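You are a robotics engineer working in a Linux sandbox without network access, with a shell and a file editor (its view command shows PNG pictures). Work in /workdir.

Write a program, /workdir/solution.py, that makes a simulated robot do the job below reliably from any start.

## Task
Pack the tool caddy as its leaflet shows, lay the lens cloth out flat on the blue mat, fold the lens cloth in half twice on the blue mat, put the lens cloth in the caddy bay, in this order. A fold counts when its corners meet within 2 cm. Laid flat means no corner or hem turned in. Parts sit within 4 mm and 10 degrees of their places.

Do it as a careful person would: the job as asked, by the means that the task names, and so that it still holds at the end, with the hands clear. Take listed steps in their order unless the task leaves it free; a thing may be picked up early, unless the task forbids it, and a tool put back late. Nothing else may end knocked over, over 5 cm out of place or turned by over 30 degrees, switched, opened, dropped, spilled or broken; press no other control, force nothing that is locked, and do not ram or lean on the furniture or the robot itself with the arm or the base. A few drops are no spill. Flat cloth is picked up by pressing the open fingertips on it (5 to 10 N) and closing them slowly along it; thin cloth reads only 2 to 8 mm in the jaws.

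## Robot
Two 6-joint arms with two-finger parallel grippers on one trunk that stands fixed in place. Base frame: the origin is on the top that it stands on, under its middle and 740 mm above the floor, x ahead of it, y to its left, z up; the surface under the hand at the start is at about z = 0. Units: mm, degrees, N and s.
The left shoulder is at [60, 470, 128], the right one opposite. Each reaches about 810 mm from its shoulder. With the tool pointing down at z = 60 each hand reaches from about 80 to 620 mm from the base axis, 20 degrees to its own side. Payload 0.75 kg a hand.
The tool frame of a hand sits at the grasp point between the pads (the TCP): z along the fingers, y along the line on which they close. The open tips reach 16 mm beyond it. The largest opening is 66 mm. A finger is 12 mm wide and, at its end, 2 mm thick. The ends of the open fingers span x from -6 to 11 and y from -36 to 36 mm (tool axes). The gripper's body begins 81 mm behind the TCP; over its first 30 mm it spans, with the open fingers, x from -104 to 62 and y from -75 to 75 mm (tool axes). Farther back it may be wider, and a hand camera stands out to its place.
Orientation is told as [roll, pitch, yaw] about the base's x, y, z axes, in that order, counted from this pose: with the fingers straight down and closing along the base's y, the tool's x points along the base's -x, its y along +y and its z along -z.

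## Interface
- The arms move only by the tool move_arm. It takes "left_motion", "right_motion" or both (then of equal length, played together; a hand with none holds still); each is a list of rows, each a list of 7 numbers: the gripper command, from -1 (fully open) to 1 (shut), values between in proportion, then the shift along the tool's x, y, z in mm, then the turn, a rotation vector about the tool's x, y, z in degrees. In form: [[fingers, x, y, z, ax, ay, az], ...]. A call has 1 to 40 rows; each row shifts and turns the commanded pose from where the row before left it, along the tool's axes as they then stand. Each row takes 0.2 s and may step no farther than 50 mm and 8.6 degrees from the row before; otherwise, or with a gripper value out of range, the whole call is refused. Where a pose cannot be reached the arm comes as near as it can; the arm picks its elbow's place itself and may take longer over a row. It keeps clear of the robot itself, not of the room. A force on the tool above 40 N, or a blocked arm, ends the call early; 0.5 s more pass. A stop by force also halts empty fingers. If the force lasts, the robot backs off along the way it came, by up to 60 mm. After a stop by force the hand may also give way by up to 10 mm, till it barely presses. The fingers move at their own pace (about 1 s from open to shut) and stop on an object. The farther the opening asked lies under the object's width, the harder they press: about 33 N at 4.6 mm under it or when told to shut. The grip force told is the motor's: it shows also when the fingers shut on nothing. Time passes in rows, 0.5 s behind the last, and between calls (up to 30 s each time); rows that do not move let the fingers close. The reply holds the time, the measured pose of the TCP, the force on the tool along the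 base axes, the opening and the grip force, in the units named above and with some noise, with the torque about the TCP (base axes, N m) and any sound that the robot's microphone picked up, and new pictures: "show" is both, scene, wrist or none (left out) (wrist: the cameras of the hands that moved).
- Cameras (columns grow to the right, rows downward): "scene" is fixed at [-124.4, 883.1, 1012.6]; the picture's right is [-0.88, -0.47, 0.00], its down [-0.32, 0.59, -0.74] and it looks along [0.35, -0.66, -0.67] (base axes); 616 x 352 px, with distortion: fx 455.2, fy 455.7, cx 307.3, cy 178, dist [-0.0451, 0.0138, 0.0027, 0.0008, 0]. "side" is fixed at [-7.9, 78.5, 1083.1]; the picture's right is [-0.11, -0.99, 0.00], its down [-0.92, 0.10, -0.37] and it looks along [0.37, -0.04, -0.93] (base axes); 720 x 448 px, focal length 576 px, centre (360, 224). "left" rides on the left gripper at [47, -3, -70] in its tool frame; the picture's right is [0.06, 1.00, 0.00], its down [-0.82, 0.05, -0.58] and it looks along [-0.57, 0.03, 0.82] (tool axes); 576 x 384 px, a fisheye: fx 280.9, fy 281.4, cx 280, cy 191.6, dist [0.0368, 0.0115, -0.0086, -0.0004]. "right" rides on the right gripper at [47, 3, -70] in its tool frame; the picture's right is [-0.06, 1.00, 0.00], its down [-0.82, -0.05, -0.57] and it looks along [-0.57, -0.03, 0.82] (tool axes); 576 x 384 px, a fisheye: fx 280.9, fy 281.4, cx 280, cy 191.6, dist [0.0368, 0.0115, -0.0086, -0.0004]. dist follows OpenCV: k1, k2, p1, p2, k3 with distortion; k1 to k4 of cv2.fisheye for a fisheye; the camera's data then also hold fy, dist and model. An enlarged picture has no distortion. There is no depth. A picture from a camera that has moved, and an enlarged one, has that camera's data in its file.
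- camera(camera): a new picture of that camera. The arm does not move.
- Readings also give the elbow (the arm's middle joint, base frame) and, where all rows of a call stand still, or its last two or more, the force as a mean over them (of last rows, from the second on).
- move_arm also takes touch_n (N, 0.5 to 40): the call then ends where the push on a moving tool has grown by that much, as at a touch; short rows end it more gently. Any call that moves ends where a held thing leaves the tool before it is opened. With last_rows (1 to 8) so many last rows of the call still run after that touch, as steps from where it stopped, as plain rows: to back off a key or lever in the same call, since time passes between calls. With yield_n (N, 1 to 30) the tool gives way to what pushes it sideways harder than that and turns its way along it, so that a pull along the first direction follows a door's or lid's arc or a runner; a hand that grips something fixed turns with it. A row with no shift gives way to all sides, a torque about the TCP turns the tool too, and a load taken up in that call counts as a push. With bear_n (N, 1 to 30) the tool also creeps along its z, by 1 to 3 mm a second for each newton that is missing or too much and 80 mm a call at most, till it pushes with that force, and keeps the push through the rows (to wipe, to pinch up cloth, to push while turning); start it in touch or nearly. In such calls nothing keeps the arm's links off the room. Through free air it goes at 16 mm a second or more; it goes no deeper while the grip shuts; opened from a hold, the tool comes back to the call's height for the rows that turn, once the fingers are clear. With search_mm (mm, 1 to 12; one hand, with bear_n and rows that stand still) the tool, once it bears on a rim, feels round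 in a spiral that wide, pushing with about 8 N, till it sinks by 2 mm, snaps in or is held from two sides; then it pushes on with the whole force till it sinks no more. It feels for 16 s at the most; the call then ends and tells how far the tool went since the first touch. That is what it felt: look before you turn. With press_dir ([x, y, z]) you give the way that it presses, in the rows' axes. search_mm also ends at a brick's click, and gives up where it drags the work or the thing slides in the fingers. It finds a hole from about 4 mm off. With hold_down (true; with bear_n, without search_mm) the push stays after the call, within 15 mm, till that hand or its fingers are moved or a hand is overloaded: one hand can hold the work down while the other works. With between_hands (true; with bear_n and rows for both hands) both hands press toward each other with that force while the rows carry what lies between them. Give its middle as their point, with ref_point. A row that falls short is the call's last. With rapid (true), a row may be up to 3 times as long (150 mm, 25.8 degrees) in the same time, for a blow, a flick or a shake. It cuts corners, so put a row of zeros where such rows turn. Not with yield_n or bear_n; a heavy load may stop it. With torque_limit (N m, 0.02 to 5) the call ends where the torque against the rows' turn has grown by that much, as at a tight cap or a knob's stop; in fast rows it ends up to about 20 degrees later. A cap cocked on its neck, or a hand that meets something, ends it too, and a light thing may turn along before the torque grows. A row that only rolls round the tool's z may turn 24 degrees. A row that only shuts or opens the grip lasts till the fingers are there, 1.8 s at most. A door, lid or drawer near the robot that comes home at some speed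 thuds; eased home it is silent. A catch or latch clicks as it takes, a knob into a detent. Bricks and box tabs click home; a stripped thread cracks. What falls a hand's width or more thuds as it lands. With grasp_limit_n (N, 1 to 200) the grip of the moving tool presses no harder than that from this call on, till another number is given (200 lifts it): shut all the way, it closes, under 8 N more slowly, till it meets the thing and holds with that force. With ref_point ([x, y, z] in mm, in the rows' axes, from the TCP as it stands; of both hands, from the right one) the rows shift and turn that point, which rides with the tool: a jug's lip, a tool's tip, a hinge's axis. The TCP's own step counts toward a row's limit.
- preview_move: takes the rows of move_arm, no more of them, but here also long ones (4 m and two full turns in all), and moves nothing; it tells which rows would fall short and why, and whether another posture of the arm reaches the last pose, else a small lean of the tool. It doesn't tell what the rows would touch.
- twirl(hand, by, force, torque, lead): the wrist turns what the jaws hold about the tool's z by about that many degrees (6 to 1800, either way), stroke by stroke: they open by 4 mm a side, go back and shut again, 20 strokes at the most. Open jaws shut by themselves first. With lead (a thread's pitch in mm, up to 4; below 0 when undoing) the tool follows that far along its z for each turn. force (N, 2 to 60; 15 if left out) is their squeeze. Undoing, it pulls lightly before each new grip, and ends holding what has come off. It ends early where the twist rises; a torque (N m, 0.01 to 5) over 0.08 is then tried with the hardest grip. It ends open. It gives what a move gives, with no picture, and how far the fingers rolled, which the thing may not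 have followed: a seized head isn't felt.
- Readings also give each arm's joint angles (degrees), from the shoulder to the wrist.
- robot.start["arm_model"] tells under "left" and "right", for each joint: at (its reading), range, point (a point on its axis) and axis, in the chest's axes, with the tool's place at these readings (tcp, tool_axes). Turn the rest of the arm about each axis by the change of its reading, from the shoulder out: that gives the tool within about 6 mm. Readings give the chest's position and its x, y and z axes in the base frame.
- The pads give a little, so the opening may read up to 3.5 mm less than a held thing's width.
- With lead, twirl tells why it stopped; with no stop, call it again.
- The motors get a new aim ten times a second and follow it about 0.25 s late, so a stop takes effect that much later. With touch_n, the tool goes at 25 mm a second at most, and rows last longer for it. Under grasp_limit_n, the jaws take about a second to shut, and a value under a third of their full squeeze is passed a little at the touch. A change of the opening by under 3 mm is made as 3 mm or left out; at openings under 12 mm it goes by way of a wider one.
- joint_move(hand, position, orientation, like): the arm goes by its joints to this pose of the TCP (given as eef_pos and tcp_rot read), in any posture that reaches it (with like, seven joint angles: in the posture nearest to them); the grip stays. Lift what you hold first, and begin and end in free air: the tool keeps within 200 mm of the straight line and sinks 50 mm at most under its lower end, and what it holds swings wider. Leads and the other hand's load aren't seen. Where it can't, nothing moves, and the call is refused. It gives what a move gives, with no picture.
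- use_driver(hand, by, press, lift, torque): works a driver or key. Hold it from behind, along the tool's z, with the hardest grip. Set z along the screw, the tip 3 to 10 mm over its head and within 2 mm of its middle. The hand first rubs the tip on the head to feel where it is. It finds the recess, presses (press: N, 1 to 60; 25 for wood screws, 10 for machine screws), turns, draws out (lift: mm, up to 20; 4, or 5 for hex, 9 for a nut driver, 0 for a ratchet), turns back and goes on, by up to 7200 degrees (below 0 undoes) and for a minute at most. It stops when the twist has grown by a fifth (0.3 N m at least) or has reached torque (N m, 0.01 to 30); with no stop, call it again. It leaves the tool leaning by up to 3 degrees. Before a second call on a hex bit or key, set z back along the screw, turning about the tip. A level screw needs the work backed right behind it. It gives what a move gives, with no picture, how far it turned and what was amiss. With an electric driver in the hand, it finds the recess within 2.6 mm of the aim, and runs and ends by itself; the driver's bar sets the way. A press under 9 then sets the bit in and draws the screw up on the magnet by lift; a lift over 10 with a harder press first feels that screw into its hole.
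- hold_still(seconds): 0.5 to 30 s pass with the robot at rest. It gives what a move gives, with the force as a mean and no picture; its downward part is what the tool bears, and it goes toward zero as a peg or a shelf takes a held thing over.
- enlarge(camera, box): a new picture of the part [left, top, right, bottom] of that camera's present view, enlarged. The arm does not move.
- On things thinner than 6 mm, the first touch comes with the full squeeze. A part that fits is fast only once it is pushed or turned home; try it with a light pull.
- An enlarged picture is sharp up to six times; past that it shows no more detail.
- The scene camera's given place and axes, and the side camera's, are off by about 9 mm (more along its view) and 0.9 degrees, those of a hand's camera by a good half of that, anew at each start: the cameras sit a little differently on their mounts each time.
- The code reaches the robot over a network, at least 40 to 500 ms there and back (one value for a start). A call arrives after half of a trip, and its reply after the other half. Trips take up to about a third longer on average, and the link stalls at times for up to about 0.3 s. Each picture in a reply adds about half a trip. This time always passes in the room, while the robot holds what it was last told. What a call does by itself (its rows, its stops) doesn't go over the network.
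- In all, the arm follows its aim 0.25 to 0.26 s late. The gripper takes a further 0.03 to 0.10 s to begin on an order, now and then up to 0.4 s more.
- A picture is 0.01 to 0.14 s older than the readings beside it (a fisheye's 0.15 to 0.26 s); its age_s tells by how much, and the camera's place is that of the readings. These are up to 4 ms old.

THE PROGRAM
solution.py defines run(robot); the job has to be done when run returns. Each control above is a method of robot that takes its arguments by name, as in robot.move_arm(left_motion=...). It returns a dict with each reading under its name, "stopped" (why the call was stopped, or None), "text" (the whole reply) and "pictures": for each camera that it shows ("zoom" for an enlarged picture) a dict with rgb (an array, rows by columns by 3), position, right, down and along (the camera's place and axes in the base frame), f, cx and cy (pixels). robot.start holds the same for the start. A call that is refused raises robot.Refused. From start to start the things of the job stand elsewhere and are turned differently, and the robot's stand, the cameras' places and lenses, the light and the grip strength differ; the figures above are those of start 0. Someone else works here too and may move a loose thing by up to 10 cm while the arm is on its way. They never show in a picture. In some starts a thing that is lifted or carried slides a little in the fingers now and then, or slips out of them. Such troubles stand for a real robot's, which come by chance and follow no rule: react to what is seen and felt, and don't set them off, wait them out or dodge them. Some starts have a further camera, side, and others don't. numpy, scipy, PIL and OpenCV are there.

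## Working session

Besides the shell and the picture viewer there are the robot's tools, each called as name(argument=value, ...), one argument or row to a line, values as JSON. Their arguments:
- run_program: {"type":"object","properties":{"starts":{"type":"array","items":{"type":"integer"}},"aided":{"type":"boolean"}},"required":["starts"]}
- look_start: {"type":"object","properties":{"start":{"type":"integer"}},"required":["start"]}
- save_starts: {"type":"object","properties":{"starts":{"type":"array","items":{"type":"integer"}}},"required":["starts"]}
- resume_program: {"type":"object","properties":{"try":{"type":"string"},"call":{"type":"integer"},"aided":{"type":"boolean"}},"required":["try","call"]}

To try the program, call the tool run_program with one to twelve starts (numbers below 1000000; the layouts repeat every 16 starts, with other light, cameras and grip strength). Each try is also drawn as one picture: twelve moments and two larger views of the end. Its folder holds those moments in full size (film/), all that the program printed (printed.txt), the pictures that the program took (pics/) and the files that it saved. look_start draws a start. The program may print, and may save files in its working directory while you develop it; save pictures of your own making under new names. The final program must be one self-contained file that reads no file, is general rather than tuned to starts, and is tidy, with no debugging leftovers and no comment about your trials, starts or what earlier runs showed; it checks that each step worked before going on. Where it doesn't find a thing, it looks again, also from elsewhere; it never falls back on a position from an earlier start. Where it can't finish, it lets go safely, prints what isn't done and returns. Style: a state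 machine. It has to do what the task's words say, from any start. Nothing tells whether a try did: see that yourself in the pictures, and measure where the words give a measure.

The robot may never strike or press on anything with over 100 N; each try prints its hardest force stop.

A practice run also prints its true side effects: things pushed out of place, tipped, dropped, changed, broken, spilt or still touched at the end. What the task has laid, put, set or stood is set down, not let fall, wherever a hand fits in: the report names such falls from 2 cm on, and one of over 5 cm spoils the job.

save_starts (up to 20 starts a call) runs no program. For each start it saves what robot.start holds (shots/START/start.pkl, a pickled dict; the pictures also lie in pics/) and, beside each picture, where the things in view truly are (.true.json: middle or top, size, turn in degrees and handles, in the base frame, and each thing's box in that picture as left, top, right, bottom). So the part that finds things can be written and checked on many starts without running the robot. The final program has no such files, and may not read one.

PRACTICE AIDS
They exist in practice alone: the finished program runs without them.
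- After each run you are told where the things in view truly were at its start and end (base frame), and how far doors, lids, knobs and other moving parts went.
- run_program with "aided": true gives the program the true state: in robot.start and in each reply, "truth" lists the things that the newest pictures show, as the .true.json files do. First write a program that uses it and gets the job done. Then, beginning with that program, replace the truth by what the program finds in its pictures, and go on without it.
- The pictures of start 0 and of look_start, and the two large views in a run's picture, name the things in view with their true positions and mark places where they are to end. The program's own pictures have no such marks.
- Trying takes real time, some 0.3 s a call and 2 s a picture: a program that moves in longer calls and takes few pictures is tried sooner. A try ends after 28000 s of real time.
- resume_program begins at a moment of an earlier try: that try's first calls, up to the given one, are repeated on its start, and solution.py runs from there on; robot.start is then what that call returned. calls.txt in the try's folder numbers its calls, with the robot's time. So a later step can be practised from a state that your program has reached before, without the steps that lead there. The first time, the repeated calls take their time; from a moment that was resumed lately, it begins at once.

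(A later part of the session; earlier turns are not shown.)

View /workdir/tmp/a.png

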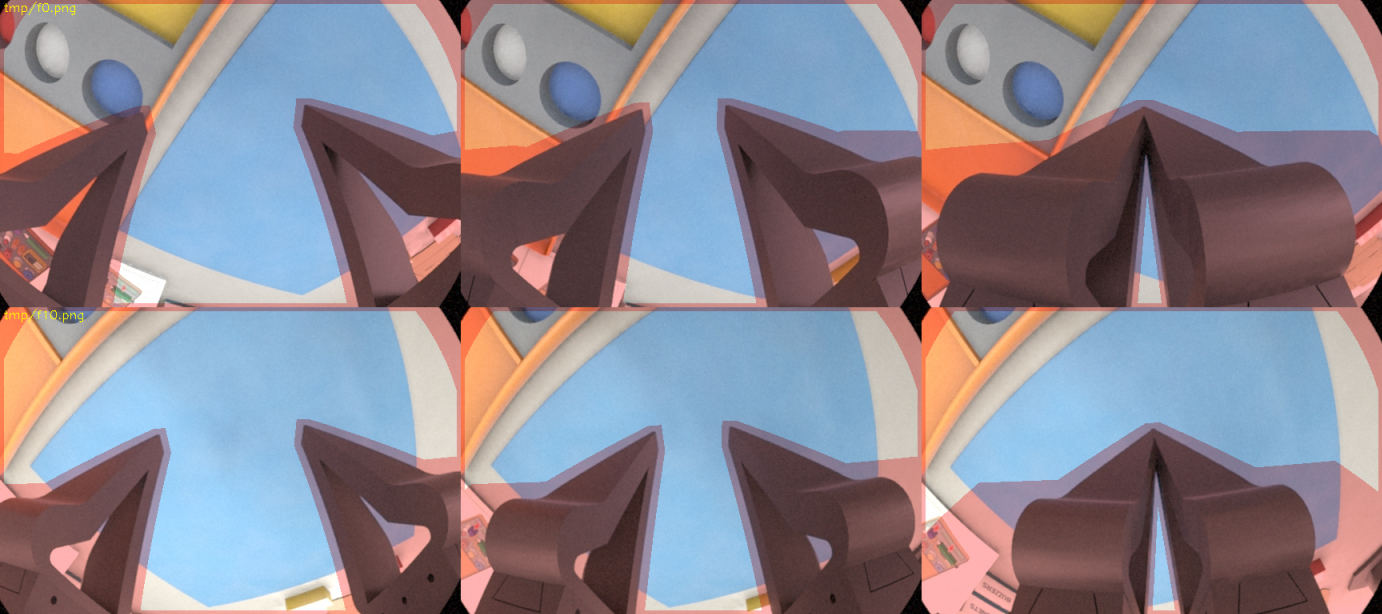

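```bash
cd /workdir && ls -la . src dev runs && cat build.py
```

```text
.:
total 184
drwxr-xr-x  9 agent agent  4096 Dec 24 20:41 .
drwxr-xr-x 22 root  root   4096 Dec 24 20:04 ..
-rw-r--r--  1 agent agent  1558 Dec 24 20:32 aik.py
-rw-r--r--  1 agent agent  5631 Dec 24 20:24 ba.py
-rw-r--r--  1 agent agent  1570 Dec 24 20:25 ba2.py
-rw-r--r--  1 agent agent  2143 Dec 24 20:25 ba3.py
-rw-r--r--  1 agent agent   249 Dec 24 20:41 build.py
drwxr-xr-x  2 agent agent  4096 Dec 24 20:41 dev
-rw-r--r--  1 agent agent  2884 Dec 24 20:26 err.py
-rw-r--r--  1 agent agent  2679 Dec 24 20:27 fing.py
-rw-r--r--  1 agent agent  2826 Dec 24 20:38 fingfit.py
-rw-r--r--  1 agent agent   681 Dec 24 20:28 fric.py
-rw-r--r--  1 agent agent  1440 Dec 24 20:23 geo.py
-rw-r--r--  1 agent agent   533 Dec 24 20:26 kin.py
-rw-r--r--  1 agent agent 41936 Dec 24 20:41 lib.py
-rw-r--r--  1 agent agent   707 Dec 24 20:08 mont.py
drwxr-xr-x  2 agent agent  4096 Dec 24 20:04 pics
drwxr-xr-x  8 agent agent  4096 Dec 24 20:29 runs
drwxr-xr-x 38 agent agent  4096 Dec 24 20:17 shots
-rw-r--r--  1 agent agent 41936 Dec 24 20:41 solution.py
drwxr-xr-x  2 agent agent  4096 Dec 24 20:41 src
drwxr-xr-x  3 agent agent  4096 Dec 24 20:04 start0
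-rw-r--r--  1 agent agent  1508 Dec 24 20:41 t_cal.py
drwxr-xr-x  2 agent agent  4096 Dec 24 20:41 tmp

dev:
total 8
drwxr-xr-x 2 agent agent 4096 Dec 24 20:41 .
drwxr-xr-x 9 agent agent 4096 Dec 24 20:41 ..

runs:
total 32
drwxr-xr-x 8 agent agent 4096 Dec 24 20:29 .
drwxr-xr-x 9 agent agent 4096 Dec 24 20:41 ..
drwxr-xr-x 4 agent agent 4096 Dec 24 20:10 002_start0
drwxr-xr-x 4 agent agent 4096 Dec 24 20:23 004_start0
drwxr-xr-x 4 agent agent 4096 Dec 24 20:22 004_start1
drwxr-xr-x 4 agent agent 4096 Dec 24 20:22 004_start10
drwxr-xr-x 4 agent agent 4096 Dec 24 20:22 004_start4
drwxr-xr-x 4 agent agent 4096 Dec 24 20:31 005_start0

src:
total 56
drwxr-xr-x 2 agent agent  4096 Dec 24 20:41 .
drwxr-xr-x 9 agent agent  4096 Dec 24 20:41 ..
-rw-r--r-- 1 agent agent  5746 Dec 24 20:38 a_geometry.py
-rw-r--r-- 1 agent agent  9405 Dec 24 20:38 b_vision.py
-rw-r--r-- 1 agent agent 15983 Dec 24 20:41 c_robot.py
-rw-r--r-- 1 agent agent 10802 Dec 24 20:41 d_fixtures.py
import sys,glob
s=''.join(open(f).read() for f in sorted(glob.glob('/workdir/src/*.py')))
open('/workdir/lib.py','w').write(s)
for f in sys.argv[1:]: s+='\n\n'+open(f).read()
open('/workdir/solution.py','w').write(s)
compile(s,'solution.py','exec')
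```

```bash
cd /workdir && cat src/a_geometry.py src/b_vision.py
```

```text
"""Packs the tool caddy, lays out and folds the lens cloth, and puts it in the caddy bay.

Lengths are in mm and angles in degrees. A pose is a 4 x 4 matrix, in the base frame unless
its name says otherwise.
"""

import itertools
from dataclasses import dataclass

import cv2
import numpy as np
from scipy.spatial import ConvexHull
from scipy.spatial.transform import Rotation


class Failed(Exception):
    """A step cannot be finished."""


# ---------------------------------------------------------------- geometry

UP = np.array([0.0, 0.0, 1.0])
POINTING_DOWN = np.diag([-1.0, 1.0, -1.0])


def turn(vector):
    """Rotation matrix of a rotation vector."""
    return cv2.Rodrigues(np.radians(np.asarray(vector, float)))[0]


def turn_vector(matrix):
    """Rotation vector of a rotation matrix or of a pose."""
    return Rotation.from_matrix(matrix[:3, :3]).as_rotvec(degrees=True)


def about_y(angle):
    c, s = np.cos(np.radians(angle)), np.sin(np.radians(angle))
    return np.array([[c, 0.0, s], [0.0, 1.0, 0.0], [-s, 0.0, c]])


def about_z(angle):
    c, s = np.cos(np.radians(angle)), np.sin(np.radians(angle))
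    return np.array([[c, -s, 0.0], [s, c, 0.0], [0.0, 0.0, 1.0]])


def frame(position=(0, 0, 0), rotation=None):
    pose = np.eye(4)
    pose[:3, 3] = position
    if rotation is not None:
        pose[:3, :3] = rotation
    return pose


def upright(x, y, yaw=0.0, z=0.0):
    return frame((x, y, z), about_z(yaw))


def inverse(pose):
    return frame(-pose[:3, :3].T @ pose[:3, 3], pose[:3, :3].T)


def apply(pose, points):
    return np.asarray(points, float) @ pose[:3, :3].T + pose[:3, 3]


def step(six):
    """Pose of a shift and a rotation vector."""
    return frame(six[:3], turn(six[3:]))


def step_between(start, end):
    """Shift and rotation vector, in the axes of start, that lead to end."""
    change = inverse(start) @ end
    return np.r_[change[:3, 3], turn_vector(change)]


def moved(pose, shift):
    return frame(pose[:3, 3] + shift, pose[:3, :3])


def raised(pose, height):
    return moved(pose, height * UP)


def unit(vectors):
    vectors = np.asarray(vectors, float)
    return vectors / np.maximum(np.linalg.norm(vectors, axis=-1, keepdims=True), 1e-9)


def heading(vector):
    return np.degrees(np.arctan2(vector[1], vector[0]))


def yaw_of(pose):
    return heading(pose[:3, 0])


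def tilt_of(pose):
    return np.degrees(np.arccos(np.clip(pose[2, 2], -1, 1)))


def wrap(angle, period=360.0):
    return (angle + period / 2) % period - period / 2


def grid(*axes):
    """All combinations of the given values, one to a row."""
    return np.stack(np.meshgrid(*axes, indexing="ij"), -1).reshape(-1, len(axes)).astype(float)


def span(reach, spacing):
    """Evenly spaced values from -reach to reach, zero among them."""
    count = int(round(reach / spacing))
    return np.arange(-count, count + 1) * float(spacing)


def hand_pose(position, yaw, lean=(0.0, 0.0)):
    """Tool pose with the fingers down, turned by yaw, then leaning toward the vector lean."""
    return frame(position, turn((lean[1], -lean[0], 0)) @ about_z(yaw) @ POINTING_DOWN)


class Solid:
    """A convex body: its face planes, and points along its edges."""

    def __init__(self, corners, spacing=2.5):
        hull = ConvexHull(np.asarray(corners, float))
        self.corners = hull.points[hull.vertices]
        self.planes = np.unique(hull.equations.round(6), axis=0)
        normals = hull.equations[:, :3]
        samples = []
        for face, neighbours in enumerate(hull.neighbors):
            for slot, other in enumerate(neighbours):
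                if other < face or normals[face] @ normals[other] > 0.9999:
                    continue
                a, b = hull.points[np.delete(hull.simplices[face], slot)]
                count = max(1, int(np.linalg.norm(b - a) / spacing))
                for share in (np.arange(count) + 0.5) / count:
                    samples.append((a + share * (b - a), unit(b - a), normals[face], normals[other]))
        self.points, self.tangents, self.normals_a, self.normals_b = np.swapaxes(samples, 0, 1)
        self.creases = (self.normals_a * self.normals_b).sum(1) < 0.5

    def edges(self, eye):
        """Points and tangents of the outline and of the creases that face the eye."""
        sight = unit(eye - self.points)
        a, b = (sight * self.normals_a).sum(1), (sight * self.normals_b).sum(1)
        seen = (a * b < 0) | (self.creases & (np.minimum(a, b) > 0.1))
        return self.points[seen], self.tangents[seen]

    def entry(self, eye, points, margin=0.0):
        """Share of the way from the eye to each point at which the body is met, or inf."""
        depth = self.planes[:, :3] @ eye + self.planes[:, 3] - margin
        rate = (points - eye) @ self.planes[:, :3].T
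        share = -depth / np.where(np.abs(rate) < 1e-9, 1e-9, rate)
        first = np.where(rate <= -1e-9, share, 0.0).max(1)
        last = np.where(rate > -1e-9, share, np.inf).min(1)
        return np.where(first < last, first, np.inf)

    def hides(self, eye, points, margin=0.0):
        return self.entry(eye, points, margin) < 1

    def distance(self, points):
        """Distance of points from the body, never overstated; below zero inside."""
        return (points @ self.planes[:, :3].T + self.planes[:, 3]).max(1)


def ring(radius, height, sides=36):
    angles = np.radians((np.arange(sides) + 0.5) * 360 / sides)
    return np.c_[radius * np.cos(angles), radius * np.sin(angles), np.full(sides, height)]


def drum(*levels):
    """Round body through the given (radius, height) levels."""
    return Solid(np.vstack([ring(radius, height) for radius, height in levels]))


def block(xs, ys, zs):
    return Solid(grid(xs, ys, zs))


# ---------------------------------------------------------------- pictures

HUES = {"red": (338, 369), "orange": (9, 34), "yellow": (37, 68), "green": (90, 178),
        "blue": (195, 243), "purple": (250, 300)}


def sample(image, pixels):
    """Bilinear values of an image at an array of (column, row) places."""
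    pixels = np.asarray(pixels, np.float32)
    flat = pixels.reshape(-1, 2)
    width = 1024
    flat = np.vstack([flat, np.zeros((width - len(flat) % width, 2), np.float32)])
    values = cv2.remap(image, flat.reshape(-1, width, 2), None, cv2.INTER_LINEAR,
                       borderMode=cv2.BORDER_REPLICATE)
    values = values.reshape((-1,) + image.shape[2:])[:pixels.size // 2]
    return values.reshape(pixels.shape[:-1] + image.shape[2:])


def ramp(values, low, high):
    return np.clip((values - low) / (high - low), 0, 1).astype(np.float32)


class Picture:
    """A hand camera's picture with the hand's state when it was taken."""

    def __init__(self, data, side, joints, opening, tool, camera):
        self.side, self.joints, self.opening = side, joints, opening
        self.tool, self.camera = tool, camera
        self.focal = np.array([data["f"], data.get("fy", data["f"])])
        self.centre = np.array([data["cx"], data["cy"]])
        self.bend = np.r_[np.asarray(data["dist"], float)[3::-1], 1.0]
        self.size = np.array(data["rgb"].shape[1::-1])
        self.rgb = self._balanced(cv2.GaussianBlur(data["rgb"].astype(np.float32), (0, 0), 0.7))
        self.contrast = 16 * np.sqrt(self.rgb)
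        self.hue, self.saturation, self.value = cv2.split(cv2.cvtColor(self.rgb, cv2.COLOR_RGB2HSV))

    @staticmethod
    def _balanced(rgb):
        """Takes out the colour cast, so that the grey top comes out grey."""
        pixels = rgb[::4, ::4].reshape(-1, 3) + 1
        pixels = pixels[(pixels.min(1) > 45) & (pixels.max(1) < 240)]
        gain = np.ones(3, np.float32)
        for limit in (0.3, 0.15):
            shown = pixels * gain
            grey = pixels[shown.min(1) > (1 - limit) * shown.max(1)]
            if len(grey) > 200:
                gain = 1 / np.median(grey / grey.mean(1, keepdims=True), axis=0)
        return rgb * gain

    def colour(self, name):
        """How surely each pixel has the named colour, from 0 to 1."""
        low, high = HUES[name]
        inside = (high - low) / 2 - np.abs(wrap(self.hue - (low + high) / 2))
        return ramp(inside, -2, 2) * ramp(self.saturation, 0.18, 0.32) * ramp(self.value, 18, 34)

    def pixels(self, local):
        """Pixels of points given in the camera's axes."""
        radius = np.hypot(local[..., 0], local[..., 1]) + 1e-9
        angle = np.minimum(np.arctan2(radius, local[..., 2]), 1.5)
        stretch = angle * np.polyval(self.bend, angle ** 2) / radius
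        return local[..., :2] * stretch[..., None] * self.focal + self.centre

    def project(self, points):
        return self.pixels(apply(inverse(self.camera), points))

    def on_plane(self, pixels, height):
        """Places at the given height that the pixels show."""
        offset = (np.asarray(pixels, float) - self.centre) / self.focal
        radius = np.linalg.norm(offset, axis=-1, keepdims=True) + 1e-9
        angle = radius.copy()
        for _ in range(4):
            angle = radius / np.polyval(self.bend, angle ** 2)
        rays = np.concatenate([offset / radius * np.sin(angle), np.cos(angle)], -1)
        rays = rays @ self.camera[:3, :3].T
        eye = self.camera[:3, 3]
        return eye + rays * (height - eye[2]) / np.minimum(rays[..., 2:], -0.05)

    def within(self, pixels, border=4):
        inside = (pixels > border).all(-1) & (pixels < self.size - 1 - border).all(-1)
        return inside & (np.linalg.norm((pixels - self.centre) / self.focal, axis=-1) < 1.08)

    def shows(self, points, margin=2.5):
        """Whether points are in the picture and not behind the hand's own fingers."""
        points = np.asarray(points, float)
        seen = self.within(self.project(points))
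        to_tool = inverse(self.tool)
        eye, local = apply(to_tool, self.camera[:3, 3]), apply(to_tool, points[seen])
        free = np.ones(len(local), bool)
        for sign in (-1, 1):
            flip, shift = np.array([1, sign, 1]), np.array([0, self.opening / 2, 0])
            for solid in FINGER:
                free &= ~solid.hides(eye * flip - shift, local * flip - shift, margin)
        seen[seen] = free
        return seen

    def find_edges(self, pixels, normals, reach):
        """Distance along each normal to the likeliest edge within reach, and its strength."""
        offsets = span(reach + 1.5, 0.5)
        line = pixels[:, None] + offsets[:, None] * normals[:, None]
        along = 1.2 * normals[:, None, ::-1] * (-1, 1)
        profile = sum(sample(self.contrast, line + k * along) for k in (-1, 0, 1)) / 3
        slope = np.linalg.norm(profile[:, 4:] - profile[:, :-4], axis=2)
        before, here, after = slope[:, :-2], slope[:, 1:-1], slope[:, 2:]
        offsets = offsets[3:-3]
        merit = np.sqrt(here) * np.exp(-0.5 * (offsets / (0.7 * reach)) ** 2)
        merit *= (here > before) & (here >= after)
        pick = np.arange(len(pixels)), merit.argmax(1)
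        curve = np.minimum(before[pick] - 2 * here[pick] + after[pick], -1e-6)
        fine = np.clip(0.25 * (before[pick] - after[pick]) / curve, -0.25, 0.25)
        return offsets[pick[1]] + fine, here[pick] * (merit[pick] > 0)


@dataclass
class Fit:
    pose: np.ndarray        # of the thing, with the camera where it is believed to be
    change: np.ndarray      # from the expected pose, in the thing's own axes
    spread: np.ndarray      # covariance of that change
    matches: int            # edge points that lie on the model
    share: float            # their share of the points that were in view


def fit_edges(picture, edges, expected, spread, start=None, reaches=(6, 4, 3, 2, 2), masked=None):
    """Aligns a model with the edges in a picture, near the pose that is expected.

    edges(eye) gives the model's visible points and tangents in its own axes; masked(points)
    tells which base-frame points cannot be seen.
    """
    change = np.zeros(6) if start is None else step_between(expected, start)
    prior = np.linalg.inv(spread)
    to_camera = inverse(picture.camera) @ expected
    information, matches, share = prior, 0, 0.0
    for reach in reaches:
        local = to_camera @ step(change)
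        points, tangents = edges(inverse(local)[:3, 3])
        pixels = picture.pixels(apply(local, points))
        seen = picture.within(pixels, reach + 2)
        if masked:
            seen &= ~masked(apply(picture.camera @ local, points))
        if seen.sum() < 8:
            break
        points, pixels = points[seen], pixels[seen]
        along = picture.pixels(apply(local, points + 0.2 * tangents[seen])) - pixels
        normals = unit(along[:, ::-1] * (-1, 1))
        offsets, strength = picture.find_edges(pixels, normals, reach)
        found = pixels + offsets[:, None] * normals
        trust = ramp(strength, 4, 14)

        def misfit(six):
            return ((picture.pixels(apply(to_camera @ step(six), points)) - found) * normals).sum(1)

        errors = misfit(change)
        slopes = np.stack([(misfit(change + 0.01 * axis) - errors) / 0.01 for axis in np.eye(6)], 1)
        for scale in (reach / 2, reach / 3, reach / 4, reach / 5):
            weights = trust / (1 + (errors / scale) ** 2) / max(1.0, reach / 2.5) ** 2
            information = prior + slopes.T @ (slopes * weights[:, None])
            update = -np.linalg.solve(information, slopes.T @ (weights * errors) + prior @ change)
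            change, errors = change + update, errors + slopes @ update
        matches = int(((np.abs(errors) < 0.8) & (trust > 0.3)).sum())
        share = matches / len(errors)
    return Fit(expected @ step(change), change, np.linalg.inv(information), matches, share)


def best_pose(picture, poses, marks):
    """The pose under which marked points best cover their maps, and its mean score.

    marks is a list of (points in the thing's axes, map of the picture, weight).
    """
    local = inverse(picture.camera) @ np.asarray(poses)
    total = np.zeros(len(local))
    for points, image, weight in marks:
        if len(points):
            seen = points @ np.swapaxes(local[:, :3, :3], 1, 2) + local[:, None, :3, 3]
            total += weight * sample(image, picture.pixels(seen)).mean(1)
    best = int(total.argmax())
    return poses[best], total[best] / sum(max(weight, 0) for _, _, weight in marks)


def steps(sixes):
    """Poses of many shifts and rotation vectors."""
    poses = np.tile(np.eye(4), (len(sixes), 1, 1))
    poses[:, :3, :3] = Rotation.from_rotvec(sixes[:, 3:], degrees=True).as_matrix()
    poses[:, :3, 3] = sixes[:, :3]
    return poses


def search(picture, pose, spread, marks, count=1500, rounds=4):
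    """Looks round a pose, as far as its covariance allows, for the best cover of the marks."""
    draws = np.random.default_rng(0).standard_normal((rounds, count, 6))
    draws[:, 0] = 0
    root = np.linalg.cholesky(spread)
    score = 0.0
    for number, draw in enumerate(draws):
        pose, score = best_pose(picture, pose @ steps(draw @ root.T * 0.45 ** number), marks)
    return pose, score


def blurred(image, pixels):
    return cv2.GaussianBlur(image, (0, 0), pixels)
```

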